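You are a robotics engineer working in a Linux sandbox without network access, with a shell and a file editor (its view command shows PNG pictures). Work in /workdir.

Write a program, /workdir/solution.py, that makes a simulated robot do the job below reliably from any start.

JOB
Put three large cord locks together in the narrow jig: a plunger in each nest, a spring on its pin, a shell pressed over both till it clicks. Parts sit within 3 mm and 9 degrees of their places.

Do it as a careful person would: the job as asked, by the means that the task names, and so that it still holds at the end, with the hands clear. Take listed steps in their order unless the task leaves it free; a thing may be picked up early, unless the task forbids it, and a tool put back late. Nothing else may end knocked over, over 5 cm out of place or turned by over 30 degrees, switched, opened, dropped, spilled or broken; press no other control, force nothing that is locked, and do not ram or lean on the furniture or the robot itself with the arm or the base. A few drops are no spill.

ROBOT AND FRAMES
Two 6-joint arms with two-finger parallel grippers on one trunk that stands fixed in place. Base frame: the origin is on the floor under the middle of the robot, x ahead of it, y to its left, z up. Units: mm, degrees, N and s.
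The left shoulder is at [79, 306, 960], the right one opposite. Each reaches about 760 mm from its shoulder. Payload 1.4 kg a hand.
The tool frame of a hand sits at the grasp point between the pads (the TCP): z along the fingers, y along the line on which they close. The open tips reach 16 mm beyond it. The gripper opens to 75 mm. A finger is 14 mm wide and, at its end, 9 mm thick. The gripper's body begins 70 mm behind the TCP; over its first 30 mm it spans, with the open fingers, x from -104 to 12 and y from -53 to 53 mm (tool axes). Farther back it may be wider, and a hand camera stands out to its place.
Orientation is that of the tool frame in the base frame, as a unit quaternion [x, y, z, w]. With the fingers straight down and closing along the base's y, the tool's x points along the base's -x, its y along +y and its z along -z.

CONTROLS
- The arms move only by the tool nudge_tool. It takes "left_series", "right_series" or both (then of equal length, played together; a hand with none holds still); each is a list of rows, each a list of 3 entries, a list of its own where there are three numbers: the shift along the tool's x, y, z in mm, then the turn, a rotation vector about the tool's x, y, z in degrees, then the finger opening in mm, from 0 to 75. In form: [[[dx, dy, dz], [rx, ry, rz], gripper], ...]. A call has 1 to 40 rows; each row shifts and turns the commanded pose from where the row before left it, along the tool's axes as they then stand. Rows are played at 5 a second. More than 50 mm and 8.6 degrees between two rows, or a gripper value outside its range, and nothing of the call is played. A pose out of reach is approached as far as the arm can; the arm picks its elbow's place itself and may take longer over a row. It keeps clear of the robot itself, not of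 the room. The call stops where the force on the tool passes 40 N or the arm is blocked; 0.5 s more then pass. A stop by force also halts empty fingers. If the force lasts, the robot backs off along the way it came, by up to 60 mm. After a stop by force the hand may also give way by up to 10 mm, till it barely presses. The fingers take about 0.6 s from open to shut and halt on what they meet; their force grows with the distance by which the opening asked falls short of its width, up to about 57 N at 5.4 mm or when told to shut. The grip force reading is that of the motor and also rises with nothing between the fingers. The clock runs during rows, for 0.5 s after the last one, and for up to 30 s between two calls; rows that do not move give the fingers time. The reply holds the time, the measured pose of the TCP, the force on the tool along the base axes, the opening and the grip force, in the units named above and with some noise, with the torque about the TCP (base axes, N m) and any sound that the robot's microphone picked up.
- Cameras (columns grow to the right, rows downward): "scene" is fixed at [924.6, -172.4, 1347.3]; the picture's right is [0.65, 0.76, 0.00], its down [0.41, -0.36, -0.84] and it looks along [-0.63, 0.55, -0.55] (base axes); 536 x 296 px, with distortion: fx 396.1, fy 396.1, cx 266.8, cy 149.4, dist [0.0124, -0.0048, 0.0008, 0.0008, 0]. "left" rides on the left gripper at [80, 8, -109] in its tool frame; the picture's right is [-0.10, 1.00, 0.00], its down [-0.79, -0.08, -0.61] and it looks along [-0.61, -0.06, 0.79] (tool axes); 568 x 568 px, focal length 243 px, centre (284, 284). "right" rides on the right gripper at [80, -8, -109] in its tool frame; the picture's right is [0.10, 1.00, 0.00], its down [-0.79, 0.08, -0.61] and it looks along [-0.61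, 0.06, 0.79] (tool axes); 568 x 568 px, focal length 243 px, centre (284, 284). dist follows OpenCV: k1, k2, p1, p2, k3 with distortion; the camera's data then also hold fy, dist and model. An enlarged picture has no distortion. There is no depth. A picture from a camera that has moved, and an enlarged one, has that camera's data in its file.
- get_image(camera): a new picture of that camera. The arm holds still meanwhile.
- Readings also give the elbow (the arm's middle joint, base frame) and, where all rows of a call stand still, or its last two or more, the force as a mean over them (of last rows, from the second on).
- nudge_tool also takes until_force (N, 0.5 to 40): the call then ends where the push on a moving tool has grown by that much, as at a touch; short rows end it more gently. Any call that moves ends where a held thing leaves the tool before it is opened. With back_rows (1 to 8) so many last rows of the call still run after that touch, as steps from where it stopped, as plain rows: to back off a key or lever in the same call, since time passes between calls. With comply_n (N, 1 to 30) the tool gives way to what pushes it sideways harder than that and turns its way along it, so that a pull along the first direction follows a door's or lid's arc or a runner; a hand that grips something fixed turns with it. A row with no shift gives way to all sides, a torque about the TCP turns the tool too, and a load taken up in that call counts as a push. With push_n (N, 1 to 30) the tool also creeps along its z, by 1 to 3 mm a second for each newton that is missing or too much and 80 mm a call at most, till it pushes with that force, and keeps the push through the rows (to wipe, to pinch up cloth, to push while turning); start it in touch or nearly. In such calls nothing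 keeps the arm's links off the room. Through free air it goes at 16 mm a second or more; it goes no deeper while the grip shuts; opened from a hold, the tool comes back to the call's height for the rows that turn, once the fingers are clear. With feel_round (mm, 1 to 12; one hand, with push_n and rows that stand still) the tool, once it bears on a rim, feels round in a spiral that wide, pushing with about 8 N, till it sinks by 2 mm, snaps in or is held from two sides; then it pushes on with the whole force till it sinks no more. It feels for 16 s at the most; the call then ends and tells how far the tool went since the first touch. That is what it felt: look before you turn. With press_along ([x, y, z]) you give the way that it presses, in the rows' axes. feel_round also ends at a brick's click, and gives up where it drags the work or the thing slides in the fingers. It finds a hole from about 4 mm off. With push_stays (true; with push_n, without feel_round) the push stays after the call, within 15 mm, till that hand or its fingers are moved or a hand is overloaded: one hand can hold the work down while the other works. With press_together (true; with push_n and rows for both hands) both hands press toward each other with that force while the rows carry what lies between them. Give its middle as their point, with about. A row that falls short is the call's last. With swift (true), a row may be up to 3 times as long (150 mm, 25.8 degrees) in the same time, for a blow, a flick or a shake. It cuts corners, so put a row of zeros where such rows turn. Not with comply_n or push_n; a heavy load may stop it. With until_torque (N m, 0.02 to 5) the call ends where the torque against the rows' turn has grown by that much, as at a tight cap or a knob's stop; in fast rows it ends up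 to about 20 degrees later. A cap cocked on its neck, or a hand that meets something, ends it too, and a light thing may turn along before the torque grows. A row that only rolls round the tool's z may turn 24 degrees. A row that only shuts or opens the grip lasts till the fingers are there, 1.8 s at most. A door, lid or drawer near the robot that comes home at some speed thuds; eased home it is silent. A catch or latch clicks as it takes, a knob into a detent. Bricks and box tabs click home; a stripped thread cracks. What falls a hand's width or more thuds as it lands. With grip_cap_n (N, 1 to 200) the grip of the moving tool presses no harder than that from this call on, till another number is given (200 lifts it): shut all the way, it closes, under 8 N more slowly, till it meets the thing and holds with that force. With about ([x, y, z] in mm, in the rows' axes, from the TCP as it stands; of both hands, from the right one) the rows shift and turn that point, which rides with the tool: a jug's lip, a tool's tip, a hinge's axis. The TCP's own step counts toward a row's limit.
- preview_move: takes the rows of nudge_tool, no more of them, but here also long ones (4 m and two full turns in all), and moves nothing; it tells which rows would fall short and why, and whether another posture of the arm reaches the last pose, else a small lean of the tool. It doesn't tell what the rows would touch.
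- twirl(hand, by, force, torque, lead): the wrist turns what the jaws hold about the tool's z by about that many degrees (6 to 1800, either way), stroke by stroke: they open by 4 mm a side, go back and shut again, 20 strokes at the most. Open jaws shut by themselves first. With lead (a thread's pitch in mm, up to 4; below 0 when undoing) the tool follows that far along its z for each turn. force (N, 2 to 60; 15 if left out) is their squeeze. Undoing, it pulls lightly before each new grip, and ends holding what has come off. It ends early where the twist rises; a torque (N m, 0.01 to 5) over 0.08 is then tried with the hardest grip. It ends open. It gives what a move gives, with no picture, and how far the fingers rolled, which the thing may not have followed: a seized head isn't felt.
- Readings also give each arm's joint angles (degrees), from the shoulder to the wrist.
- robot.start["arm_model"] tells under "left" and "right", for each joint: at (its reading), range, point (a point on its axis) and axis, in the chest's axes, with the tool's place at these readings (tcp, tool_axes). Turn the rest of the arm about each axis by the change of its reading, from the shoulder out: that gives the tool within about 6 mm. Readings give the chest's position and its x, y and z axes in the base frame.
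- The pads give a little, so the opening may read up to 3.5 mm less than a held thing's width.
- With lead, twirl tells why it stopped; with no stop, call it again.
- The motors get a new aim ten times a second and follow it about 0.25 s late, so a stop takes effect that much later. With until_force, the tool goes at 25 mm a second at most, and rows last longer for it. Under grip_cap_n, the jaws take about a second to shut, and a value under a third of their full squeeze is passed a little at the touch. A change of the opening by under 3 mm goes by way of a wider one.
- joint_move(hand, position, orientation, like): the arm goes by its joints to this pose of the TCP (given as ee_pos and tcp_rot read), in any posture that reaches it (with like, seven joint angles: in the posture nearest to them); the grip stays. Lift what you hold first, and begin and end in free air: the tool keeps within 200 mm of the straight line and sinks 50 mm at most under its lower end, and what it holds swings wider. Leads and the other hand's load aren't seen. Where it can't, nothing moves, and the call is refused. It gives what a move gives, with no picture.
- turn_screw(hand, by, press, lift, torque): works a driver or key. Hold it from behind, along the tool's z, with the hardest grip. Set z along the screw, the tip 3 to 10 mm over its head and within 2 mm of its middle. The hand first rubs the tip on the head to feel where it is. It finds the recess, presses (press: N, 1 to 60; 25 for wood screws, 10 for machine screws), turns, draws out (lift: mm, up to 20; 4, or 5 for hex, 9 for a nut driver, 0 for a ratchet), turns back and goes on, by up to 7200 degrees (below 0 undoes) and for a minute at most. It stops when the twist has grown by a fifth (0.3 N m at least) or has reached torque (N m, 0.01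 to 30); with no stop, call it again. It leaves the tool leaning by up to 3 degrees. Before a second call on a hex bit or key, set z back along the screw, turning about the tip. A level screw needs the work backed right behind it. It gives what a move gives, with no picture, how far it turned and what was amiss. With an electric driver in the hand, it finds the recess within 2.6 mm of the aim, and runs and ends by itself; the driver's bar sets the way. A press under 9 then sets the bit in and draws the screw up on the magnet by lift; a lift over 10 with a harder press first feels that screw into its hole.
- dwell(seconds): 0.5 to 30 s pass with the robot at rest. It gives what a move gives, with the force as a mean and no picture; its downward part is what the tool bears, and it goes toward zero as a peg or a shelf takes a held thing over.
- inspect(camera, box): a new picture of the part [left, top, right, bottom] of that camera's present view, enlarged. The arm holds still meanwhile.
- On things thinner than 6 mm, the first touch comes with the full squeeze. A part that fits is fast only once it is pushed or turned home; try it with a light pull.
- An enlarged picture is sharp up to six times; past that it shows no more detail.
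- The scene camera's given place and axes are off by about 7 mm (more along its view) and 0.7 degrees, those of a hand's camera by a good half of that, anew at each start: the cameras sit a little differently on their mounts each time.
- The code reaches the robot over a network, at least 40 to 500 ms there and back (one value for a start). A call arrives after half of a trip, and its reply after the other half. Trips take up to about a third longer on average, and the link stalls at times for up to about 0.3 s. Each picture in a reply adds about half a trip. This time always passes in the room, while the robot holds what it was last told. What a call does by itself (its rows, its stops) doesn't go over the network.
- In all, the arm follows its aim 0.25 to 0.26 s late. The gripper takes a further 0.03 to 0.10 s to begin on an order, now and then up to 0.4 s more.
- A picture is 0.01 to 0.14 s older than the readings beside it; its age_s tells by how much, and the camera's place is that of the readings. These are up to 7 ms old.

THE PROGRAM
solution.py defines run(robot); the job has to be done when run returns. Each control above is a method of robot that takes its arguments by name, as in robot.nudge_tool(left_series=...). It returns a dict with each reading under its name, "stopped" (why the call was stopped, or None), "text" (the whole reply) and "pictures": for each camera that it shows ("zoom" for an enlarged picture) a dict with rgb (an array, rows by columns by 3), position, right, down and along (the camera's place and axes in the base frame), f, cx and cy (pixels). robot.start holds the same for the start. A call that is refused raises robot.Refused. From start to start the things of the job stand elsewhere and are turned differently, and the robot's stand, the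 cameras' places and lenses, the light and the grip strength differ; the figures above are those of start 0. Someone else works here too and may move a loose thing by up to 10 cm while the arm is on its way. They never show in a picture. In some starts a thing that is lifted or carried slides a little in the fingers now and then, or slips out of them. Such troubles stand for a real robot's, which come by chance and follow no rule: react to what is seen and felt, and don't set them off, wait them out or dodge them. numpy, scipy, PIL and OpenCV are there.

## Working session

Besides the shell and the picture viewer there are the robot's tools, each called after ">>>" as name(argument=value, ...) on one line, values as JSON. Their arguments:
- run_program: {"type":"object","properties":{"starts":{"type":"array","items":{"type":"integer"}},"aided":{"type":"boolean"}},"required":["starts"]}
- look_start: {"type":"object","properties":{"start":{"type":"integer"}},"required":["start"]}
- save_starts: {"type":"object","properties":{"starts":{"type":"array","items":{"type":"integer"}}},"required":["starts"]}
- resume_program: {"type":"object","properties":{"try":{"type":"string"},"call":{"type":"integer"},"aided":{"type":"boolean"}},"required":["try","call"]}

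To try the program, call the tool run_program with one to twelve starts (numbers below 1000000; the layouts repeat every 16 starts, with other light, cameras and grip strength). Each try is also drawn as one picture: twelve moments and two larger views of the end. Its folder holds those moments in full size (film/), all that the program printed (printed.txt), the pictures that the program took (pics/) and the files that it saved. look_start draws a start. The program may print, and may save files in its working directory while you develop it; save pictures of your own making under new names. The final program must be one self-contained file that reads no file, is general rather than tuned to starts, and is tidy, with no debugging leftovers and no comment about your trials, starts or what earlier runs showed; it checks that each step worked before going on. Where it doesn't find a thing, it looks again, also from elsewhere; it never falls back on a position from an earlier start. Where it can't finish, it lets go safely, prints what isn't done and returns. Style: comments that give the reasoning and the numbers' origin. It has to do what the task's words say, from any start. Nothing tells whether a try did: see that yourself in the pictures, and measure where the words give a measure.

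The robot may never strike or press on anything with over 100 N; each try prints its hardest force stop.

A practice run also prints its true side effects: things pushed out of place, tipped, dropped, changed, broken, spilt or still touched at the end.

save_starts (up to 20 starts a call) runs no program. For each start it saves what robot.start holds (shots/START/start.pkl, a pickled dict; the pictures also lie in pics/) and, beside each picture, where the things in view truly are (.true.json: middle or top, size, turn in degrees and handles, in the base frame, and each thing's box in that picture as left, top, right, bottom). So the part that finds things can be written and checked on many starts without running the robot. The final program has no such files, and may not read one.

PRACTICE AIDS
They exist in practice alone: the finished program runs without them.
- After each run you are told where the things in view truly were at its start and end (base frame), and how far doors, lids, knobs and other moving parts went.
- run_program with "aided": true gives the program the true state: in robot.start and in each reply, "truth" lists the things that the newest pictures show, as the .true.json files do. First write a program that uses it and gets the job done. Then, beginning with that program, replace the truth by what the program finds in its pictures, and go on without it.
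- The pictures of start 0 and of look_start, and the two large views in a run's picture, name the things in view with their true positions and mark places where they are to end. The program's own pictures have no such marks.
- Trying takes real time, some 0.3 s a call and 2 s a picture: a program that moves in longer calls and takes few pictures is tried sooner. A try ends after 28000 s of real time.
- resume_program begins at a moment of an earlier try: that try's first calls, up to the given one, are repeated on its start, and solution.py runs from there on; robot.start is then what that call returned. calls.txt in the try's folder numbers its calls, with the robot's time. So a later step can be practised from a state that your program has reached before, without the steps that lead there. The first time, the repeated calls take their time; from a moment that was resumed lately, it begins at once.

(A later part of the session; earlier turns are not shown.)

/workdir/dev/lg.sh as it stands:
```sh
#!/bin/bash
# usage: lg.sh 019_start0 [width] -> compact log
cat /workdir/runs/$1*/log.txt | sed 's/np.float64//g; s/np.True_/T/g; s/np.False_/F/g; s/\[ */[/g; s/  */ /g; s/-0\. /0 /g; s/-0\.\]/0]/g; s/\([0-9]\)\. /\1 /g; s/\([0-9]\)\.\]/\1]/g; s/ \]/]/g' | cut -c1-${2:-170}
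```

```bash
cd /workdir/dev; ./lg.sh 026_start24 | grep -E "CAPTURE|TRY|at |BLOCKED|grip|Setback" | head -150; cat p6_arm.py
```

```text
 grip 1 14 14.3 
 grip 4 14 14.2 
 grasp left cost 0.0 (seat 0.0) [54.8 -66.2 20.4] axis [0 -1 0] tilt 24 rough False cpu 0
 grasp left cost 0.0 (seat 0.0) [54.8 -66 20.4] axis [0 -1 0] tilt 24 rough False cpu 0
 at 17.1 miss [-0.3 -1 0.8 -0.2 -0.1 0.7] side -1.2 F2 n1 
 at 17.1 miss [-1.3 -0.8 -0.3 -0.2 0 0.7] side -1.2 F1 n1 
 at 17.1 miss [-1 0.2 0.3 -0.2 0 0.6] side -0.3 F1 n1 
 at 0.0 miss [-1.5 0.7 -1.2 0 0 0.6] side 0.1 F1 n1 
 grip 46 0 5.2 
 at 10.0 miss [-0.3 -0.9 0.2 -0.3 -0.3 -0.8] side -0.6 F1 n2 
 at 10.0 miss [0.1 -0.8 0.4 -0.2 -0.5 -0.8] side -0.8 F1 n2 
 at 10.0 miss [0.4 0.2 0 -0.2 -0.3 -0.7] side -0.0 F2 n2 
 at 1.0 miss [1.4 0.1 2.6 -0.3 -0.3 -0.7] side -0.5 F4 n1 
 grip 69 14.2 14.6 
 grasp left cost 0.0 (seat 0.0) [-91.4 -240.7 8.4] axis [0.5 0.9 0] tilt 18 rough False cpu 1
 grasp left cost 0.0 (seat 0.0) [-90.1 -240.6 8.7] axis [0.5 0.9 0] tilt 18 rough False cpu 0
 at 13.1 miss [1.5 0.8 0.5 -0.5 -0.5 -0.4] side 0.3 F1 n1 
 at 0.0 miss [-0.1 0.5 -0.8 -0.5 0 -0.4] side 0.4 F1 n1 
 grip 85 0 3.8 
 at 12.3 miss [0 -1.6 -1.6 -0.2 -0.5 -0.1] side -1.5 F2 n1 
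 at 12.3 miss [0.4 -0.7 -1.2 -0.3 -0.2 0] side -0.8 F2 n2 
 at 12.3 miss [-0.1 -1.1 0.9 -0.3 0 -0.1] side -0.9 F1 n1 
 at 12.3 miss [0.8 0.4 0.2 -0.3 0.1 0.1] side -0.1 F1 n2 
CAPTURE spring out in jig [0.89 0.45 0] q [17.27 46.66 76.85 48.73 73.79 -68.86]
 TRY [0 0] top [0.5 -0.5 1.5] then [-0.3 -0.9 -0.2] 1 hold [-0.7 0 -2] [0 0 0]
 TRY [-0.8 0] top [-1.9 -0.8 -0.3] then [-0.8 -0.5 -0.6] 1 hold [-0.7 0 -2] [0 0 0]
 TRY [0 -0.8] top [0.3 -0.4 -1.4] then [1.2 0.2 3.4] 6 hold [-0.3 0 -0.8] [0 0 0]
 TRY [0 0.8] top [-0.6 1 0.8] then [0.2 1.1 0.9] 0 hold [-0.3 0 -0.8] [0 0 0]
 TRY [0.8 0] top [1.6 -0.8 2.5] then [1.3 -1.2 4.8] 7 hold [-0.7 0 -2.1] [0 0 0]
 TRY [-0.8 -0.8] top [-1.3 -1.4 -0.6] then [-0.2 -0.8 -0.2] 1 hold [-0.7 0 -2.1] [0 0 0]
 TRY [-0.8 0.8] top [-0.7 -0.2 -2.2] then [-0.8 -0.6 -0.6] 1 hold [-0.2 0 -0.8] [0 0 0]
 TRY [0.8 -0.8] top [0.3 -0.6 1.1] then [1.4 -0.1 3.2] 7 hold [-0.2 0 -0.8] [0 0 0]
 TRY [0.8 0.8] top [1.2 0.2 -0.5] then [1.5 0.7 -0.4] 1 hold [-0.3 0 -0.8] [0 0 0]
 TRY [-1.6 0] top [-1.4 -0.3 0] then [-1.3 -0.5 0.7] 1 hold [-0.3 0 -0.8] [0 0 0]
 TRY [0 -1.6] top [1 -0.6 -1] then [-0.2 -1.4 -0.6] 1 hold [-0.2 0 -0.8] [0 0 0]
 TRY [0 1.6] top [1.1 1.8 0.4] then [1 1.5 3.4] 7 hold [-0.2 0 -0.8] [0 0 0]
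 TRY [1.6 0] top [1.5 -1.2 -1.2] then [1.5 -1.4 3] 7 hold [-0.3 0 -0.8] [0 0 0]
 TRY [-1.6 -0.8] top [-0.8 -0.5 0] then [-1.4 -1.1 0.5] 0 hold [-0.3 0 -0.8] [0 0 0]
 TRY [-1.6 0.8] top [-1.3 0.8 -1.1] then [-0.6 0.8 2.8] 6 hold [-0.2 0 -0.6] [0 0 0]
 TRY [-0.8 -1.6] top [-1.7 -2.7 0.4] then [0.1 -2 2.8] 8 hold [-0.2 0 -0.6] [0 0 0]
 TRY [-0.8 1.6] top [-0.9 0.5 0.9] then [-0.5 0.1 0.5] 2 hold [-0.3 0 -0.8] [0 0 0]
 TRY [0.8 -1.6] top [1.5 -1.8 -0.1] then [2 -1.7 2.3] 3 hold [-0.3 0 -0.8] [0 0 0]
 TRY [0.8 1.6] top [2 1.2 -0.2] then [1.4 1.6 3.2] 7 hold [-0.4 0 -1.1] [0 0 0]
 TRY [1.6 -0.8] top [0.9 -0.7 -0.2] then [2.1 -0.3 3.3] 7 hold [-0.4 0 -1.1] [0 0 0]
 TRY [1.6 0.8] top [2.9 1.1 -0.6] then [1.9 0.7 3.4] 6 hold [-0.3 0 -0.8] [0 0 0]
 TRY [-1.6 -1.6] top [-2 -2.1 0.1] then [-1.1 -1.5 3.4] 8 hold [-0.3 0 -0.8] [0 0 0]
 TRY [-1.6 1.6] top [-1.7 1.5 1.6] then [-2 0.7 3.8] 9 hold [-0.5 0 -1.6] [0 0 0]
 TRY [1.6 -1.6] top [1.4 -2.1 -1] then [2.1 -1.9 2.5] 7 hold [-0.5 0 -1.6] [0 0 0]
 TRY [1.6 1.6] top [2.6 1.5 -0.5] then [1.4 0.3 3.4] 7 hold [-0.3 0 -0.9] [0 0 0]
 at 12.3 miss [1.2 0 -0.4 -0.4 -0.1 0.4] side -0.6 F1 n1 
 at 12.3 miss [1 0.8 -0.5 -0.5 0.1 0.5] side 0.3 F0 n1 
 at 5.0 miss [0.2 0 1.1 -0.3 -0.2 0.5] side -0.1 F1 n1 
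 grip 242 12.9 12.6 
 grasp left cost 1.3 (seat 1.3) [-147.1 -129.8 14] axis [0 -1 0] tilt 17 rough False cpu 0
 grasp left cost 1.3 (seat 1.3) [-146.4 -129.9 14.4] axis [0 -1 0] tilt 17 rough False cpu 0
 at 22.5 miss [0.5 -0.7 1.4 -0.3 -0.8 0.2] side -0.7 F1 n1 
 at 0.0 miss [-0.6 0 0.2 -0.3 -0.2 0.1] side 0.1 F1 n1 
 grip 258 0 11.4 
 at 27.4 miss [0.5 0.3 0.2 -0.2 -0.3 -0.4] side 0.1 F0 n1 
CAPTURE shell out in jig [0.89 0.45 0] q [17.09 37.95 91.64 27.94 79.68 -27.79]
 TRY [0 0] top [0.9 -0.1 -4] then [0.4 -0.5 -0.3] 0 [0.5 -0.1 0] 1 hold [1.3 0 4.5] [-0.7 -0.3 0]
 TRY [0 -0.8] top [0.7 -0.1 1] then [0.3 0.4 0.2] 1 [-1.1 -0.6 -0.4] 1 hold [1.3 0 4.5] [-0.7 -0.3 0]
 TRY [0 0.8] top [-0.2 -0.1 0.3] then [0.7 0.3 0.1] 0 [0.5 0 -0.4] 0 hold [1.3 0 4.6] [-0.8 -0.5 0.1]
 TRY [0 -1.6] top [0.3 -1.4 -0.7] then [2.7 -0.2 3.7] 6 hold [1.3 0 4.6] [-0.8 -0.5 0.1]
 TRY [0 1.6] top [-0.2 0.6 -1] then [-0.1 -0.4 -1] 0 [1.7 0.7 1.4] 0 hold [1.3 0 4.6] [-0.7 -0.5 0]
 TRY [-2 0] top [-1.2 -0.2 -0.3] then [1.8 1.6 3.2] 5 hold [1.3 0 4.6] [-0.7 -0.5 0]
 TRY [2 0] top [2 0.3 -0.4] then [1.3 -0.1 -0.8] 1 [1.7 -0.2 1.2] 1 hold [1.4 0 4.4] [-0.7 -0.3 0.1]
 TRY [-2 -0.8] top [-2 -0.3 -0.2] then [-2.4 -0.9 -1] 1 [-1.5 -0.7 -0.1] 0 hold [1.4 0 4.4] [-0.7 -0.3 0.1]
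 TRY [-2 0.8] top [-1.7 0.9 -0.4] then [-2.7 0.1 -0.5] 1 [-2.5 0 0.2] 0 hold [1.3 0 4.5] [-0.7 -0.4 0.1]
 TRY [2 -0.8] top [2.1 -0.3 0.7] then [1.2 -0.9 0.5] 0 [1.3 -0.8 -1.1] 2 hold [1.3 0 4.5] [-0.7 -0.4 0.1]
 TRY [2 0.8] top [2.5 0.4 0.3] then [1.9 0 0.6] 1 [2.5 0.5 0.6] 1 hold [1.4 0 4.4] [-0.7 -0.5 0.1]
 TRY [-2 -1.6] top [-1.5 -1.8 0] then [1.9 0.1 4] 4 hold [1.4 0 4.4] [-0.7 -0.5 0.1]
 TRY [-2 1.6] top [-1.5 2.1 -0.4] then [1.1 3.1 3.9] 7 hold [1.4 0 4.4] [-0.7 -0.4 0.1]
 TRY [2 -1.6] top [2.7 -1.9 -0.2] then [5.3 0.2 3.7] 6 hold [1.4 0 4.4] [-0.7 -0.4 0.1]
 TRY [2 1.6] top [1.4 1.6 0.8] then [1.6 1.7 0] 2 [2.8 2.1 1.1] 1 hold [1.4 0 4.5] [-0.7 -0.4 0.1]
 at 27.4 miss [-0.8 0.2 -0.3 -0.1 0.1 -0.1] side 0.6 F1 n1 
 at 27.4 miss [0.3 0.5 -0.2 -0.1 0.1 -0.2] side 0.3 F0 n1 
 at 19.0 miss [0.4 0 -0.5 -0.1 -0.1 -0.1] side -0.2 F1 n1 
 at 11.5 miss [0 -0.2 -0.5 -0.4 0.5 -0.2] side -0.2 F2 n1 
 at 4.0 miss [0.5 -0.2 0.5 -0.2 0 -0.1] side -0.4 F3 n1 
 grip 380 20.4 20.2 
# ----------------------------------------------------------------------------
# Cameras and arms.
# ----------------------------------------------------------------------------
class Mishap(Exception):
    """A step has not worked: look again and try anew."""


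# Half of each joint's backlash, which the readings do not show, and how far its motor lags behind
# its aim through friction. Both are from small moves to and fro in front of the jig.
BACKLASH = np.array([0.145, 0.07, 0.01, 0.02, 0.065, 0.04]) * DEG
FRICTION = np.array([0.06, 0.33, 0.12, 0.55, 0.35, 0.45]) * DEG
# The base and the last two joints move the tool out of the arm's plane.
SIDEWAYS = np.array([True, False, False, False, True, True])
# The base joint comes slowly to its angle from so far, so that its backlash ends up on a known side.
RUN_UP = np.array([0.5, 0, 0, 0, 0, 0]) * DEG
# A hand that pitches by so much for each mm that it comes down keeps shoulder, elbow and wrist all
# turning one way. Otherwise one of them sticks, and the tool strays by up to 3 mm.
RAKE = 0.2 * DEG
# N mm per radian that a joint's motor gives for lagging behind its aim, from presses on the jig.
STIFFNESS = np.array([250, 420, 280, 22, 20, 20]) * 1e3
# A load of so many N is a touch: the force reading's noise is under 1 N.
TOUCH = 3.5
LINK_BALL = np.r_[box(28, 28, 28), 48 * np.eye(3), -48 * np.eye(3)]


class Camera:
    def __init__(self, robot, name, node):
        self.robot, self.name, self.node = robot, name, node
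        self.whole = View(robot.start['pictures'][name], node)
        self.blockers = []

    def look(self, point=None, radius=0.0):
        """A new picture, enlarged till it just holds a ball round the point."""
        size = self.whole.size
        zoom = 0 if point is None else min(size.min() / (2 * radius * self.whole.scale(point)), 6)
        if zoom < 1.15:
            return View(self.robot.get_image(camera=self.name)['pictures'][self.name], self.node, self.blockers)
        half = size / zoom / 2
        middle = np.clip(self.whole.project(point), half, size - half)
        return View(self.enlarged(np.r_[middle - half, middle + half].round()), self.node, self.blockers)

    def enlarged(self, frame):
        return self.robot.inspect(camera=self.name, box=[int(v) for v in frame])['pictures']['zoom']

    def scan(self, points, fineness):
        """Enlarged pictures, joined into one, that show these points at up to so many pixels per mm."""
        size, uv = self.whole.size, self.whole.project(points)
        tile = np.round(size / np.clip(fineness / self.whole.scale(points.mean(0)), 1.5, 6))
        # Neighbours overlap by two pixels, as the whole picture is slightly distorted.
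        cells = np.unique((uv - uv.min(0)) // (tile - 2), axis=0)
        corners = np.unique(np.clip(np.floor(uv.min(0)) + cells * (tile - 2), 0, size - tile), axis=0)
        pictures = [self.enlarged(np.r_[corner, corner + tile]) for corner in corners]
        first = pictures[0]
        places = np.round([[first['cx'] - p['cx'], first['cy'] - p['cy']] for p in pictures]).astype(int)
        places -= places.min(0)
        height, width = first['rgb'].shape[:2]
        rgb = np.empty((*(places.max(0)[::-1] + (height, width)), 3), np.uint8)
        rgb[:] = np.median(np.concatenate([p['rgb'][::8, ::8] for p in pictures]), (0, 1))
        for (u, v), p in zip(places, pictures):
            rgb[v:v + height, u:u + width] = p['rgb']
        return View(dict(first, rgb=rgb, cx=first['cx'] + places[0, 0], cy=first['cy'] + places[0, 1]),
                    self.node, self.blockers)


class ReadingError:
    """Learns how the tool's true pose differs from its reading: a Gaussian process.

    The sizes come from comparing readings with pictures of the jig: most of the error is a
    constant offset of each joint, a little changes with posture, and half a millimetre
    holds only till the arm has moved on by a few centimetres.
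    """

    def __init__(self, chain):
        self.chain, self.places, self.infos, self.pulls = chain, [], [], []
        self.solver = None

    def place(self, q, travel):
        T, J = self.chain.forward(q), self.chain.jacobian(q)
        turn_only, frame, tool = J.copy(), np.eye(6), np.kron(np.eye(2), T[:3, :3])
        turn_only[:3], frame[:3, 3:] = 0, -skew(T[:3, 3] - [500, 0, TABLE])
        steady = np.c_[J * 1.6 * DEG, turn_only * 0.5 * DEG, frame @ spread(10, 0.7) ** 0.5,
                       tool @ spread(1.5, 0.15) ** 0.5]
        return q, travel, steady, np.c_[J * 0.045 * DEG, spread(0.33, 0.02) ** 0.5]

    @staticmethod
    def kernel(a, b):
        (qa, sa, fa, ga), (qb, sb, fb, gb) = ([np.array(v) for v in zip(*p)] for p in (a, b))
        alike = np.exp(-0.5 * ((qa[:, None] - qb[None]) ** 2).sum(2) / (32 * DEG) ** 2)
        recent = np.exp(-np.abs(sa[:, None] - sb[None]) / 25)
        return (np.vstack(fa) @ np.vstack(fb).T + np.kron(alike, spread(0.9, 0.28))
                + np.kron(recent, np.ones((6, 6))) * (np.vstack(ga) @ np.vstack(gb).T))

    def add(self, q, travel, info, pull):
        if self.places and travel - self.places[-1][1] < 0.5:
            self.infos[-1], self.pulls[-1] = self.infos[-1] + info, self.pulls[-1] + pull
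        else:
            # The first fixes are wide pictures of the jig and stay; of the rest the oldest go.
            for series, item in ((self.places, self.place(q, travel)), (self.infos, info), (self.pulls, pull)):
                series[:] = series[:8] + series[8:][-50:] + [item]
        self.solver = None

    def predict(self, q, travel):
        here = [self.place(q, travel)]
        prior = self.kernel(here, here)
        if not self.places:
            return np.zeros(6), prior
        if self.solver is None:
            info = block_diag(*self.infos)
            self.solver = np.linalg.solve(np.eye(len(info)) + info @ self.kernel(self.places, self.places),
                                          np.c_[np.concatenate(self.pulls), info])
        k = self.kernel(here, self.places)
        cov = prior - k @ self.solver[:, 1:] @ k.T
        return k @ self.solver[:, 0], (cov + cov.T) / 2 + spread(0.1, 0.02)


class Arm:
    """One arm. `tool` is the node of its true pose; the camera and the fingers hang on it."""

    def __init__(self, robot, hand):
        self.robot, self.hand, self.chain = robot, hand, Chain(robot.start, hand)
        self.error = ReadingError(self.chain)
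        self.read = read_pose(robot.start, hand)
        self.travel, self.way = 0.0, np.ones(6)          # each joint's last sense of turning
        self.idle = np.zeros(6, bool)                    # joints whose aims rest amid their slack
        self.width = self.opening = min(robot.start[hand + '_width'], 75)
        self.given_mount = inv(self.read) @ View(robot.start['pictures'][hand]).read
        self.tool = Node(self.read)
        self.body = Node(np.eye(4), hand_shape(self.width), parent=self.tool)
        self.camera = Camera(robot, hand, Node(self.given_mount, parent=self.tool))
        self.limbs = Node(np.eye(4))
        # The upward force read after a descent in free air, and what the hand now bears beyond it.
        self.friction, self.load, self.bent = 2.5, 0.0, False
        self.sounds, self.lookouts = [], []
        self.sync(self.read)
        # The joint angles round which the present command holds the arm, and their variance (mm2).
        self.rest, self.doubt, self.lead = self.q, 9.0, 0

    def sync(self, reading=None):
        """Learn from any fit of the tool since the last reading, and take a new one."""
        tool, read = self.tool, self.read
        if reading is not None:
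            motors = self.chain.inverse(reading)[0]
            q = motors - self.way * BACKLASH
            if self.idle[0]:
                q[0] = np.clip(self.q[0], motors[0] - BACKLASH[0], motors[0] + BACKLASH[0])
            read = self.chain.forward(q)
        if tool.cov is not tool.prior_cov and not self.bent:
            after, before = np.linalg.inv(tool.cov), np.linalg.inv(tool.prior_cov)
            self.error.add(self.q, self.travel, after - before,
                           after @ gap(tool.local, self.read) - before @ gap(tool.prior, self.read))
        moved = gap(read, self.read)
        self.travel += max(norm(moved[:3]) + 60 * norm(moved[3:]) - 0.4, 0)
        self.read, self.q = read, self.chain.inverse(read)[0]
        self.offset, cov = self.error.predict(self.q, self.travel)
        # Under a load the arm bends unread, by about 2 mm for 15 N. Nothing is learned from that.
        self.bent = self.load > TOUCH
        tool.reset(nudged(read, self.offset), cov + self.bent * spread(0.13 * self.load, 0.03 * self.load))
        self.limbs.shape = Shape()
        bones = self.chain.skeleton(self.q)
        for a, b in zip(bones, bones[1:]):
            self.limbs.shape.solid(np.r_[a + LINK_BALL, b + LINK_BALL], edges=False)

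    def calibrate(self):
        """Find the camera's true place on the hand from how it sees the fingers, open and nearly shut."""
        mount, tool = self.camera.node, self.tool
        mount.reset(self.given_mount, spread(4, 0.5))
        tool.reset(tool.local, None)
        wide = View(self.robot.start['pictures'][self.hand], mount), Node(np.eye(4), finger_shape(self.width),
                                                                         parent=tool)
        fit([wide], blurs=(6, 4, 2, 1), step=3, seek=10)
        self.grip(14)
        close = self.look(self.tool.T[:3, 3], 36), Node(np.eye(4), finger_shape(self.width), parent=tool)
        close[0].blockers = []
        tool.reset(tool.local, None)
        fit([wide, close], blurs=(4, 2, 1, 1), step=3, seek=3)
        mount.reset(mount.local, None)
        self.sync()

    def look(self, point=None, radius=0.0):
        view = self.camera.look(point, radius)
        self.sync(view.read @ inv(self.given_mount))
        return view

    def joints(self, goal):
        """The joint readings at which the tool truly has this pose."""
        q = self.chain.inverse(nudged(goal, -self.offset))[0]
        far = norm(gap(goal, self.tool.T)[:3])
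        return self.chain.inverse(nudged(goal, -self.error.predict(q, self.travel + far)[0]))[0]

    def follow(self, path, touch=False, push=None):
        """Go through joint angles, one a row. With `touch` the hand may come to bear on something.

        A joint that turns back has its friction and backlash taken up at once, so that all start together.
        A sideways joint that is not needed is aimed at the middle of them, where the aim's jitter
        does not move it. With `push`, one number a row, the aims lead further by what makes the tool
        push straight down so hard.
        """
        def aim():
            return self.chain.forward(self.rest + self.way * ~self.idle * (FRICTION + BACKLASH) + self.lead)

        last, rows, first, farthest = aim(), [], self.rest, self.rest
        self.idle = SIDEWAYS & (np.abs(np.array(path) - first).max(0) < 0.02 * DEG)
        for k, q in enumerate(path):
            self.way = np.where((farthest - q) * self.way > 0.03 * DEG, -self.way, self.way)
            farthest = np.where((q - farthest) * self.way > 0, q, farthest)
            self.rest = q
            self.lead = 0 if push is None else -push[k] * self.chain.jacobian(q)[2] / STIFFNESS
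            step = gap(aim(), last)
            pieces = int(max(norm(step[:3]) / 48, norm(step[3:]) / (8.4 * DEG))) + 1
            for _ in range(pieces):
                new = nudged(last, step / pieces)
                row, last = inv(last) @ new, new
                rows.append([row[:3, 3].tolist(), (rotvec(row[:3, :3]) / DEG).tolist(), self.opening])
        rows.append([[0, 0, 0], [0, 0, 0], self.opening])
        for k in range(0, len(rows), 40):
            reply = self.robot.nudge_tool(**{self.hand + '_series': rows[k:k + 40]})
            self.sounds.append(str(reply.get('heard')))
            self.width, self.force = reply[self.hand + '_width'], np.array(reply[self.hand + '_ft_force'])
            self.load = max(self.force[2] - self.friction, 0) * touch
            self.body.shape = hand_shape(self.width)
            self.sync(read_pose(reply, self.hand))
            if reply['stopped']:
                # After a stop the command is the reading.
                self.rest, self.lead, self.doubt = self.q - self.way * ~self.idle * FRICTION, 0, 9.0
                raise Mishap(f"the {self.hand} arm was stopped: {reply['stopped']}")
        far = norm(self.chain.jacobian(self.q)[:3] @ (self.rest - first))
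        if far > 0.01 and push is None and not self.bent:
            # The arm stops at random within 0.5 mm of where the command holds it: average that out.
            self.doubt += 0.2 ** 2 + (0.03 * far) ** 2
            gain = self.doubt / (self.doubt + 0.5 ** 2)
            self.rest = self.rest + (self.q - self.rest) * [gain * (not self.idle[0]), gain, gain, gain, 1, 1]
            self.doubt *= 1 - gain

    def line(self, start, end, pace):
        """Joint angles that take the tool straight from one set to another, `pace` mm a row."""
        a, b = self.chain.forward(start), self.chain.forward(end)
        step = gap(b, a)
        count = int(max(norm(step[:3]) / pace, norm(step[3:]) / (6 * DEG))) + 1
        return list(self.chain.inverse(np.array([nudged(a, step * (k + 1) / count) for k in range(count)]))[0])

    def raked(self, tool, point, height):
        """The pose from which the hand comes down by a height to `tool`. `point`, in the tool's frame, goes straight."""
        axis = self.chain.jacobian(self.chain.inverse(tool)[0])[3:, 1]
        return shift(0, 0, height) @ screw(axis, apply(tool, point), -RAKE * height) @ tool

    def spare(self, q, point, kept):
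        """Joint angles that put a point of the hand where q does, as far as they can without the joints `kept`."""
        target, q = apply(self.chain.forward(q), point), np.where(kept, self.rest, q)
        ways = np.array([[1, 0, 0, 0, 0, 0], [0, 1, 0, -1, 0, 0], [0, 0, 1, -1, 0, 0]]).T[:, int(kept[0]):]
        for _ in range(2):
            T, J = self.chain.forward(q), self.chain.jacobian(q)
            moves = (J[:3] - skew(T[:3, :3] @ point) @ J[3:]) @ ways
            q = q + ways @ np.linalg.lstsq(moves, target - apply(T, point), rcond=None)[0]
        return q

    def aside(self, goal, point):
        """How far a point of the hand is from its goal across the arm's plane, which a descent does not mend."""
        return (apply(self.tool.T, point) - apply(goal, point)) @ self.chain.jacobian(self.q)[3:, 1]

    def land(self, goal, point, leeway):
        """Come down on a pose in free air, always in the same way, till the readings are within a leeway."""
        for attempt in range(8):
            q = self.joints(goal)
            # The last two joints are too sticky for small turns.
            q = self.spare(q, point, (np.arange(6) > 3) & (np.abs(q - self.rest) < 0.9 * DEG))
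            tool = self.chain.forward(q)
            path = self.chain.inverse(np.array([self.raked(tool, point, h) for h in (8, 8, 8, 5.4, 2.7, 0)]))[0]
            path -= np.outer([1, 1, 0.5, 0, 0, 0], RUN_UP)
            self.follow([*self.line(self.rest, path[0], 8), *path[1:]])
            self.friction += 0.5 * (self.force[2] - self.friction)
            if (abs(self.aside(goal, point)) < leeway * (1 + 0.1 * attempt)
                    and norm(apply(self.tool.T, point) - apply(goal, point)) < 1 + leeway):
                return

    def descend(self, goal, point):
        """Go on down to a pose, in the arm's plane. What is amiss in that plane is mended in the first row."""
        q = self.spare(self.joints(goal(0)), point, SIDEWAYS)
        height = (apply(self.chain.forward(self.rest), point) - apply(self.chain.forward(q), point))[2]
        heights = np.linspace(height, 0, int(abs(height) / 2.5) + 2)[1:]
        self.follow([self.spare(self.joints(goal(h)), point, SIDEWAYS) for h in heights], True)

    def rise(self, height):
        """Straight up, as far as the arm reaches."""
        steps = np.linspace(0, height, int(height / 4) + 2)[1:]
        path, room = self.chain.inverse(np.array([shift(0, 0, s) @ self.chain.forward(self.rest) for s in steps]))
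        self.follow(path[:int(np.cumprod(room > 0).sum())])

    def sink(self, depth):
        """Straight down, slowly, maybe onto something."""
        self.follow(self.line(self.rest, self.chain.inverse(shift(0, 0, -depth) @ self.chain.forward(self.rest))[0], 2),
                    True)

    def bear_down(self, start, end):
        """Change the downward push from one force to another, by up to 3 N a row, and hold it briefly."""
        push = np.r_[np.linspace(start, end, int(abs(end - start) / 3) + 2)[1:], end]
        self.follow([self.rest] * len(push), True, push)

    @property
    def empty(self):
        """Fingers that hold something stay at least 2 mm wider than they are asked to."""
        return self.width < self.opening + 0.8

    def grip(self, opening):
        self.opening = float(np.clip(opening, 0, 75))
        self.follow([self.rest] * 3, True)
```

```bash
cd /workdir/dev; cat p7_space.py p90_plan.py
```

```text
# ----------------------------------------------------------------------------
# Keeping clear of things.
# ----------------------------------------------------------------------------
def prism(T, x, y, z, pad=0.0):
    """The planes of a box that is carried down to the floor: what clears it may rise straight up."""
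    planes = [[1, 0, 0, -x[1]], [-1, 0, 0, x[0]], [0, 1, 0, -y[1]], [0, -1, 0, y[0]], [0, 0, 1, -z[1]]]
    return (np.array(planes) - [0, 0, 0, pad]) @ inv(T)


def prism_round(node, pad=0.0):
    """The upright prism that holds a node's shape, turned like its flattest axis."""
    axes = node.T[:3, :3].T
    frame = pose(rot(Z * heading(axes[np.abs(axes[:, 2]).argmin()])), node.T[:3, 3])
    corners = apply(inv(frame) @ node.T, node.shape.corners)
    return prism(frame, *np.c_[corners.min(0), corners.max(0)], pad)


def outside(planes, points):
    return (np.asarray(points) @ planes[:, :3].T + planes[:, 3]).max(-1)


def leaflet_prism(T, pad):
    planes = [[1, 0, 0, -210], [-1, 0, 0, -210], [0, -0.867, 0.498, -83.7], [0, 0.988, 0.155, -95.3], [0, 0, 1, -265]]
    return (np.array(planes) - [0, 0, 0, pad]) @ inv(T)


def cluster(points, radii):
    """Balls, with the middle and the radius of one that holds them all."""
    points = np.asarray(points, float)
    middle = (points.min(0) + points.max(0)) / 2
    return points, np.broadcast_to(radii, len(points)), middle, (np.linalg.norm(points - middle, axis=1) + radii).max()


# What a finger touches is stouter than it looks: 14 mm wide and 9 thick at its end, which is rounded.
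# Rows: the tool's z, then the finger's least and greatest x and its outer face's distance from the pad.
FINGER_BULK = np.array([(-50, -64, 7.5, 23.5), (-12.8, -30.5, 7, 13), (14, -7, 7, 9.5), (17.4, -4.2, 4.2, 9)])


@functools.cache
def hand_balls(width, play=0.0):
    """The hand as clusters of balls, fingertips first, as each finger opens by `play` from a width.

    The eyes guide only the fingertips, so farther back the radii grow by what 1.5 degrees would make.
    """
    groups = []
    for stations in ((17.4, 14, 11.5, 9, 6, 3), (0, -4, -8, -12.8, -18), (-24, -31, -38, -44, -50)):
        points = []
        for z in stations:
            back, front, outer = (np.interp(z, FINGER_BULK[:, 0], column) for column in FINGER_BULK.T[1:])
            sides = width / 2 + np.linspace(0, outer + play, 4)
            points.append(grid(np.linspace(back, front, 3 if z > 5 else 5), np.r_[sides, -sides], [z]))
        groups.append(np.concatenate(points))
    for x in ((-104, -90, -75), (-60, -46, -32), (-17, -3, 12)):
        groups.append(np.r_[grid(x, np.linspace(-53, 53, 9), [-70]), grid(x[::2], [-53, 0, 53], [-100])])
    return [cluster(p, 0.026 * np.maximum(np.linalg.norm(p - FINGER_TIP * Z, axis=1) - 8, 0)) for p in groups] + [
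        cluster([[80, 8, -109], [80, -8, -109], [55, 0, -112], [30, 0, -115]], [21, 21, 17, 17]),
        cluster([[-44, 0, z] for z in (-120, -150, -180)], 46)]


class Space:
    """The room's obstacles as convex prisms. Floors are those that fingertips may come close to."""

    def __init__(self, floors, others):
        self.floors, self.planes = len(floors), np.array([*floors, *others])

    def gaps(self, points):
        """(..., 3) -> (..., obstacle): distance from each, a little low near its edges."""
        return functools.reduce(np.maximum, (points @ p[:, :3].T + p[:, 3] for p in self.planes.transpose(1, 0, 2)))

    def hand(self, tools, clusters, enough=8.0):
        """For tool poses (n, 4, 4): how far the fingertips stay off the floors, and all else off all.

        Distances beyond `enough` are given as that.
        """
        least = np.full((2, len(tools)), float(enough))
        for k, (points, radii, middle, reach) in enumerate(clusters):
            i, j = np.nonzero(self.gaps(tools[:, :3, :3] @ middle + tools[:, :3, 3]) < reach + enough)
            planes = self.planes[j] @ tools[i]
            gaps = functools.reduce(np.maximum, (p[:, :3] @ points.T + p[:, 3:] for p in planes.transpose(1, 0, 2)))
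            np.minimum.at(least, (((j >= self.floors) | (k > 0)).astype(int), i), (gaps - radii).min(1))
        return least

    def links(self, chain, q):
        """How far the forearm and the wrist stay off all, for joint angles (n, 6)."""
        _, elbow, fore, wrist = np.moveaxis(chain.skeleton(q), 1, 0)
        return self.gaps(np.array([elbow, (elbow + fore) / 2, (elbow + 3 * fore) / 4, fore, wrist])).min((0, 2)) - 55


# Out of the way of the other arm and of the scene camera: drawn in, raised and turned outward.
PARKED = {'left': np.array([-50, -10, 95, 78, 90, 0]) * DEG, 'right': np.array([50, -10, 95, 78, 90, 0]) * DEG}


def joint_line(chain, a, b, pace):
    """Joint angles evenly from a to b, so that the tool goes about `pace` mm a row."""
    far = norm(chain.forward(a)[:3, 3] - chain.forward(b)[:3, 3])
    count = int(max(far / pace, np.abs(b - a).max() / (0.2 * pace * DEG))) + 1
    return a + (b - a) * np.linspace(0, 1, count + 1)[1:, None]


def route(arm, goal, space, load=None, pace=30.0):
    """Joint readings that take the arm to the readings `goal`: up, across and down, as low as is safe."""
    chain = arm.chain
    balls = hand_balls(round(max(arm.width, arm.opening)))
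    if load is not None:
        balls = balls + [cluster(apply(load.local, box(*load.kind.half)), 1.0)]

    def raised(q, z):
        T = chain.forward(q)
        rise = max(z - T[2, 3], 0)
        steps = np.linspace(0, rise, int(rise / (0.6 * pace)) + 2)
        path, room = chain.inverse(np.array([shift(0, 0, s) @ T for s in steps]))
        return path[:max(int(np.cumprod(room > 2 * DEG).sum()), 1)]

    def clearance(path):
        tools = np.array([nudged(chain.forward(q), arm.offset) for q in path])
        return min(space.hand(tools, balls, 15).min(), space.links(chain, path).min())

    best = None
    for z in TABLE + np.array([45, 60, 80, 105, 140, 190, 250]):
        up, down = raised(arm.q, z), raised(goal, z)[::-1]
        drawn_in = [np.r_[q[0], PARKED[arm.hand][1:]] for q in (up[-1], down[0])]
        for stops in [[]] + ([drawn_in[:1], drawn_in[1:], drawn_in] if z > TABLE + 100 else []):
            corners = [up[-1], *stops, down[0]]
            room = min(clearance(np.r_[[a], joint_line(chain, a, b, 10)]) for a, b in zip(corners, corners[1:]))
            # Corners are cut by a few mm on the move, so the arm rests for a row at each.
            across = [q for a, b in zip(corners, corners[1:]) for q in (a, *joint_line(chain, a, b, pace))]
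            path = [*up[1:], *across, *down]
            if room >= 12:
                return path
            if best is None or room > best[0]:
                best = room, path
    return best[1] if best[0] > 3 else None


# ----------------------------------------------------------------------------
# Choosing grasps.
# ----------------------------------------------------------------------------
PLAY = 3.0                                    # between each open finger and the part, as a rule
REGRASP = 4.0                                 # the cost of setting a part down on the way
BARE_HAND = hand_shape(10)


@functools.cache
def grasps(kind):
    """All the clean ways to hold a kind: the tool's poses in the part's frame, the widths, and costs."""
    found, thin = [], X if kind is SPRING else Y
    for axis, aim, cost in kind.grips:
        for turn in np.arange(0, 360, 3) * DEG:
            along = rot(axis * turn) @ (X if axis[2] else Z)
            R = np.c_[np.cross(axis, along), axis, along]
            width = 2 * kind.half @ np.abs(axis)
            found.append((pose(R, aim - along * (FINGER_TIP - kind.bite)), width, cost))
            # A part that lies flat is taken with a corner of the pads, which just touches the table.
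            down = thin * np.sign(along @ thin)
            if along @ down > 0.5 and abs(axis @ thin) < 0.5:
                corner = np.array([np.clip(40 * R[:, 0] @ down, -5.5, 5.5), 0, FINGER_TIP])
                lowest = max(down @ R @ [x, 0, z] for z, *sides, _ in FINGER_BULK[-2:] for x in sides)
                depth = kind.half @ np.abs(thin) - 0.1
                origin = aim - R @ (corner * [0.5, 0, 1] - 0.8 * depth * Z)
                found.append((pose(R, origin + down * (depth - lowest - origin @ down)), width, cost + 0.6))
    return tuple(np.array(column) for column in zip(*found))


def ramp(value, free, worst, cost, give=0.0):
    """No cost at `free`, growing to `cost` at `worst`, and not allowed beyond, but for a share `give`."""
    share = np.maximum((value - free) / (worst - free), 0)
    return np.where(share > 1 + give, np.inf, cost * share ** 2)


def tool_costs(arm, tools, widths, space, eye, give=0.0, play=PLAY):
    """What it costs an arm to work with its tool at each of these poses, which lie close together."""
    costs = ramp(np.abs(tools[:, 2, 1]), 0.12, 0.6, 20) + ramp(tools[:, 2, 2], -0.75, -0.3, 2, give)
    point = (tools @ [0, 0, FINGER_TIP, 1]).mean(0)[:3]
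    # A typical posture tells how the readings will be off there.
    out = unit((point - arm.chain.points[0]) * [1, 1, 0])
    typical = arm.chain.inverse(pose(np.c_[-out, np.cross(Z, out), -Z] @ rot(-0.4 * Y), point))[0]
    offset = arm.error.predict(typical, arm.travel + 100)[0]
    live = np.nonzero(costs < np.inf)[0]
    for rise in (40, 0):
        read = tools[live]
        read[:, :3, :3] = rot(-offset[3:]) @ read[:, :3, :3]
        read[:, :3, 3] += rise * Z - offset[:3]
        q, room = arm.chain.inverse(read)
        # With the elbow bent by less than 30 degrees the force reading runs wild.
        costs[live] += ramp(room / DEG, 15, 3, 1.5, give) + ramp(q[:, 2] / DEG, 50, 30, 1.5, give)
        keep = costs[live] < np.inf
        live, q = live[keep], q[keep]
    if len(live):
        tools, widths = tools[live], np.broadcast_to(widths, len(costs))[live]
        extra = ramp(space.links(arm.chain, q), 30, 5, 3, give)
        for width in np.unique(widths):
            floor, rest = space.hand(tools[widths == width], hand_balls(width, play))
            extra[widths == width] += ramp(floor, 1.5, -0.4, 0.7, 4 * give) + ramp(rest, 7, 0.5, 4, give)
        # The hand's camera sees best from 55 degrees off the plumb line. The scene camera should
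        # see the fingertips too, and from another side.
        sight = tools[:, :3, :3] @ unit([80, 0, -125])
        toward = unit(eye - point)
        extra += ((np.arccos(sight[:, 2]) / DEG - 52) / 35) ** 2 + 6 * np.maximum(sight @ toward - 0.75, 0)
        eyes = ((eye - tools[:, :3, 3])[:, None] @ tools[:, :3, :3])[:, 0]
        bones = arm.chain.skeleton(q)[:, 1:] - point
        bones = np.concatenate([bones, (bones[:, 1:] + bones[:, :-1]) / 2], 1)
        extra += 2.0 * (BARE_HAND.hides(eyes, np.array([0, 0, FINGER_TIP + 4]), 1.0)
                        | (np.linalg.norm(np.cross(bones, toward), axis=2).min(1) < 60))
        costs[live] += extra
    return costs


def grasp_costs(arm, kind, T, space, eye, give=0.0):
    """For each clean grasp of a part at T: what it costs this arm, and the best tool pose for it."""
    keys, widths, plain = grasps(kind)
    twins = T @ kind.twins
    if kind is SPRING:
        # It is never held by its lower end.
        twins = twins[twins[:, 2, 2] > -0.5]
    tools = twins[:, None] @ keys
    costs = tool_costs(arm, tools.reshape(-1, 4, 4), np.tile(widths, len(twins)), space, eye, give)
    costs = costs.reshape(len(twins), -1) + plain
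    return costs.min(0), tools[costs.argmin(0), np.arange(len(keys))]


def pinches(part, count=24000):
    """Rough ways to take a part that lies too awkwardly for a clean one: clean grasps, askew at random.

    The closing pads square the part up, or at least hold it well enough to bring it into the open.
    Returns the tool's poses, the widths to clear, the clean grasps that they come from, and costs.
    """
    kind, random = part.kind, np.random.default_rng(0)
    keys, widths, plain = grasps(kind)
    clean = (part.T @ kind.twins)[:, None] @ keys
    twin, key = np.nonzero((np.abs(clean[..., 2, 1]) < 0.15) & (clean[..., 2, 2] < -0.3))
    chosen = random.integers(len(key), size=count)
    clean, key = clean[twin, key][chosen], key[chosen]
    lean, yaw, slide, lift = random.uniform(-1, 1, (4, count)) * [[0.55], [0.8], [0.5 * kind.half[0]], [3]]
    lean *= random.random(count) < 0.6
    level = unit(np.cross(clean[:, :3, 1], Z))
    R = (Rotation.from_rotvec(yaw[:, None] * Z) * Rotation.from_rotvec(lean[:, None] * level)).as_matrix()
    tools = clean.copy()
    tools[:, :3, :3] = R @ clean[:, :3, :3]
    tools[:, :3, 3] += ((clean - tools)[:, :3, 2] * (FINGER_TIP - 3) + slide[:, None] * level
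                        + np.maximum(lift, 0)[:, None] * Z)
    # Centre the fingers on the part, and see how much of it comes between the pads.
    corners = part.shape.corners
    bulk = np.concatenate([corners * [a, 1, b] if kind is not SPRING else corners * [1, 1, a * (2 * b - 1)]
                           for a in (0.2, 0.5, 0.75, 1) for b in (0.2, 0.6, 1)])
    bulk = apply(part.T, bulk[random.choice(len(bulk), 300)])
    local = (bulk - tools[:, None, :3, 3]) @ tools[:, :3, :3]
    low, high = local[..., 1].min(1), local[..., 1].max(1)
    tools[:, :3, 3] += tools[:, :3, 1] * ((low + high) / 2)[:, None]
    between = (np.abs(local[..., 0]) < 5) & (local[..., 2] < FINGER_TIP - 1)
    caught = np.where(between, local[..., 1], -99).max(1) - np.where(between, local[..., 1], 99).min(1)
    good = (caught > 0.9 * widths[key]) & (between.mean(1) > 0.04)
    # Pads that meet a broad side askew may not square it up.
    costs = plain[key] + (yaw ** 2 + lean ** 2) * (6 + widths[key] / 2) + 0.4 * np.maximum(lift, 0) + (
        slide / kind.half[0]) ** 2 * 4
    return tools[good], np.ceil(high - low)[good], clean[good], widths[key][good], costs[good]


class Grasp:
    """How an arm is to take a part. `grip` is the tool's pose in the part's frame.

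    The fingers must clear `span` by `play`. Shut, they stand `width` apart along `axis` of the part.
    """

    def __init__(self, cost, arm, part, tool, width, span=None, clean=None, play=PLAY):
        self.cost, self.arm, self.part, self.width, self.play = cost, arm, part, width, play
        self.grip, self.span = inv(part.T) @ tool, span or width
        self.axis = part.T[:3, :3].T @ (tool if clean is None else clean)[:3, 1]
        self.rough = clean is not None


class Planner:
    """Plans how to bring a part of a kind to a nest, if need be by way of free spots on the mat."""

    def __init__(self, bench, kind, nest):
        self.bench, self.kind, self.nest, self.eye = bench, kind, nest, bench.scene.node.T[:3, 3]
        self.last = self.costs(self.seat(), bench.space(nest=nest))
        if self.last.min() == np.inf:
            self.last = self.costs(self.seat(), bench.space(nest=nest), 0.15)

    def seat(self):
        return shift(0, 0, self.kind.drop) @ self.bench.seat(self.kind, self.nest)

    def costs(self, T, space, give=0.0):
        return np.concatenate([grasp_costs(arm, self.kind, T, space, self.eye, give)[0] for arm in self.bench.arms])

    def detours(self):
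        """The stops, what each grasp costs at each, and what is left to do from each."""
        space, stops, table = self.bench.space(), [], []
        for spot in self.bench.free_spots():
            for rest, span in self.kind.rests:
                for yaw in np.arange(0, span, 22.5 * DEG):
                    stops.append(pose(rot(Z * yaw) @ rest, spot + Z * self.kind.height(rest)))
                    table.append(self.costs(stops[-1], space) + (rest[2, 2] < 0.5))
        table = np.array(table).reshape(-1, len(self.last))
        left = (table + self.last).min(1) + REGRASP
        holding = (table + left[:, None]).min(0, initial=np.inf)
        return stops, table, np.minimum(left, (table + holding).min(1) + REGRASP)

    def grasp(self, parts, grudge):
        """The best way to take one of the parts, or None. grudge(arm, part, tools) gives further costs."""
        firsts = []
        for part in parts:
            space = self.bench.space(without=[part], nest=part.nest)
            for k, arm in enumerate(self.bench.arms):
                costs, tools = grasp_costs(arm, self.kind, part.T, space, self.eye)
                firsts.append((k, part, costs + part.doubt + grudge(arm, part, tools), tools))

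        def best(onward):
            totals = np.array([costs + onward.reshape(2, -1)[k] for k, _, costs, _ in firsts])
            row, key = np.unravel_index(totals.argmin(), totals.shape)
            k, part, _, tools = firsts[row]
            return Grasp(totals[row, key], self.bench.arms[k], part, tools[key], grasps(self.kind)[1][key])

        found = best(self.last)
        if found.cost >= 2 * REGRASP + self.last.min():
            _, table, left = self.detours
            found = best(np.minimum(self.last, (table + left[:, None]).min(0, initial=np.inf)))
        if found.cost > 6 * REGRASP + self.last.min():
            found = min([found, *(self.pinch(part, grudge) for part in parts)], key=lambda g: g.cost)
        return found if found.cost < np.inf else None

    def pinch(self, part, grudge):
        """The best rough way to take a part. Two more carries are reckoned to follow it."""
        space, options = self.bench.space(without=[part]), []
        tools, spans, clean, widths, plain = pinches(part)
        for arm in self.bench.arms:
            for play, cost in ((PLAY, 0), (1.5, 3)):
                costs = plain + cost + grudge(arm, part, tools) + tool_costs(arm, tools, spans, space, self.eye, 0.1, play)
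                k = costs.argmin()
                options.append(Grasp(costs[k] + part.doubt + 4 * REGRASP + self.last.min(), arm, part, tools[k],
                                     widths[k], spans[k], clean[k], play))
        return min(options, key=lambda g: g.cost)

    def target(self, arm, part, seat_cost):
        """Where to put a part as it is now held: its pose there, and whether that is its place in the nest."""
        def best(T, space):
            twins = T @ part.kind.twins
            if part.kind is SPRING:
                # Its own ends are alike, but the fingers must be at the upper one.
                twins = twins[twins[:, 2, 2] * (inv(part.local) @ [0, 0, FINGER_TIP - 3, 1])[2] > -0.5]
            costs = tool_costs(arm, twins @ inv(part.local), round(arm.width + 1), space, self.eye, 0.2)
            return costs.min(), twins[costs.argmin()]

        cost, T = best(self.seat(), self.bench.space(nest=self.nest))
        found = cost + seat_cost, shift(0, 0, -self.kind.drop) @ T, True
        if found[0] >= 2 * REGRASP + self.last.min():
            space, (stops, _, left) = self.bench.space(), self.detours
            for stop, onward in zip(stops, np.minimum(left, 60)):
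                if onward < found[0] and space.gaps(stop[:3, 3])[1:].min() > 25:
                    cost, T = best(stop, space)
                    found = min(found, (cost + onward + (abs(T[2, 2]) < 0.5), T, False), key=lambda f: f[0])
        if found[0] == np.inf:
            raise Mishap(f'no place was found to put the {part.kind.name}')
        return found[1:]


def best_order(bench):
    """The leaflet's order, unless a finished lock would then stand in the hand's way."""
    eye = bench.scene.node.T[:3, 3]

    @functools.cache
    def cost(kind, nest, done):
        placed = [Part(k, bench.seat(k, n), None) for k, n in done]
        for part, (_, n) in zip(placed, done):
            part.nest = n
        space = bench.space(without=bench.parts, nest=nest, extra=placed)
        T = shift(0, 0, kind.drop) @ bench.seat(kind, nest)
        return min(40, *(grasp_costs(arm, kind, T, space, eye)[0].min() for arm in bench.arms))

    def total(order):
        return sum(cost(kind, nest, frozenset(order[:k])) for k, (kind, nest) in enumerate(order))

    leaflet = [(kind, 0) for kind in KINDS] + [(kind, nest) for kind in KINDS for nest in (1, 2)]
    other = min(([(kind, nest) for nest in nests for kind in KINDS] for nests in ((0, 1, 2), (2, 1, 0))), key=total)
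    return other if total(other) < total(leaflet) - 2 else leaflet
```

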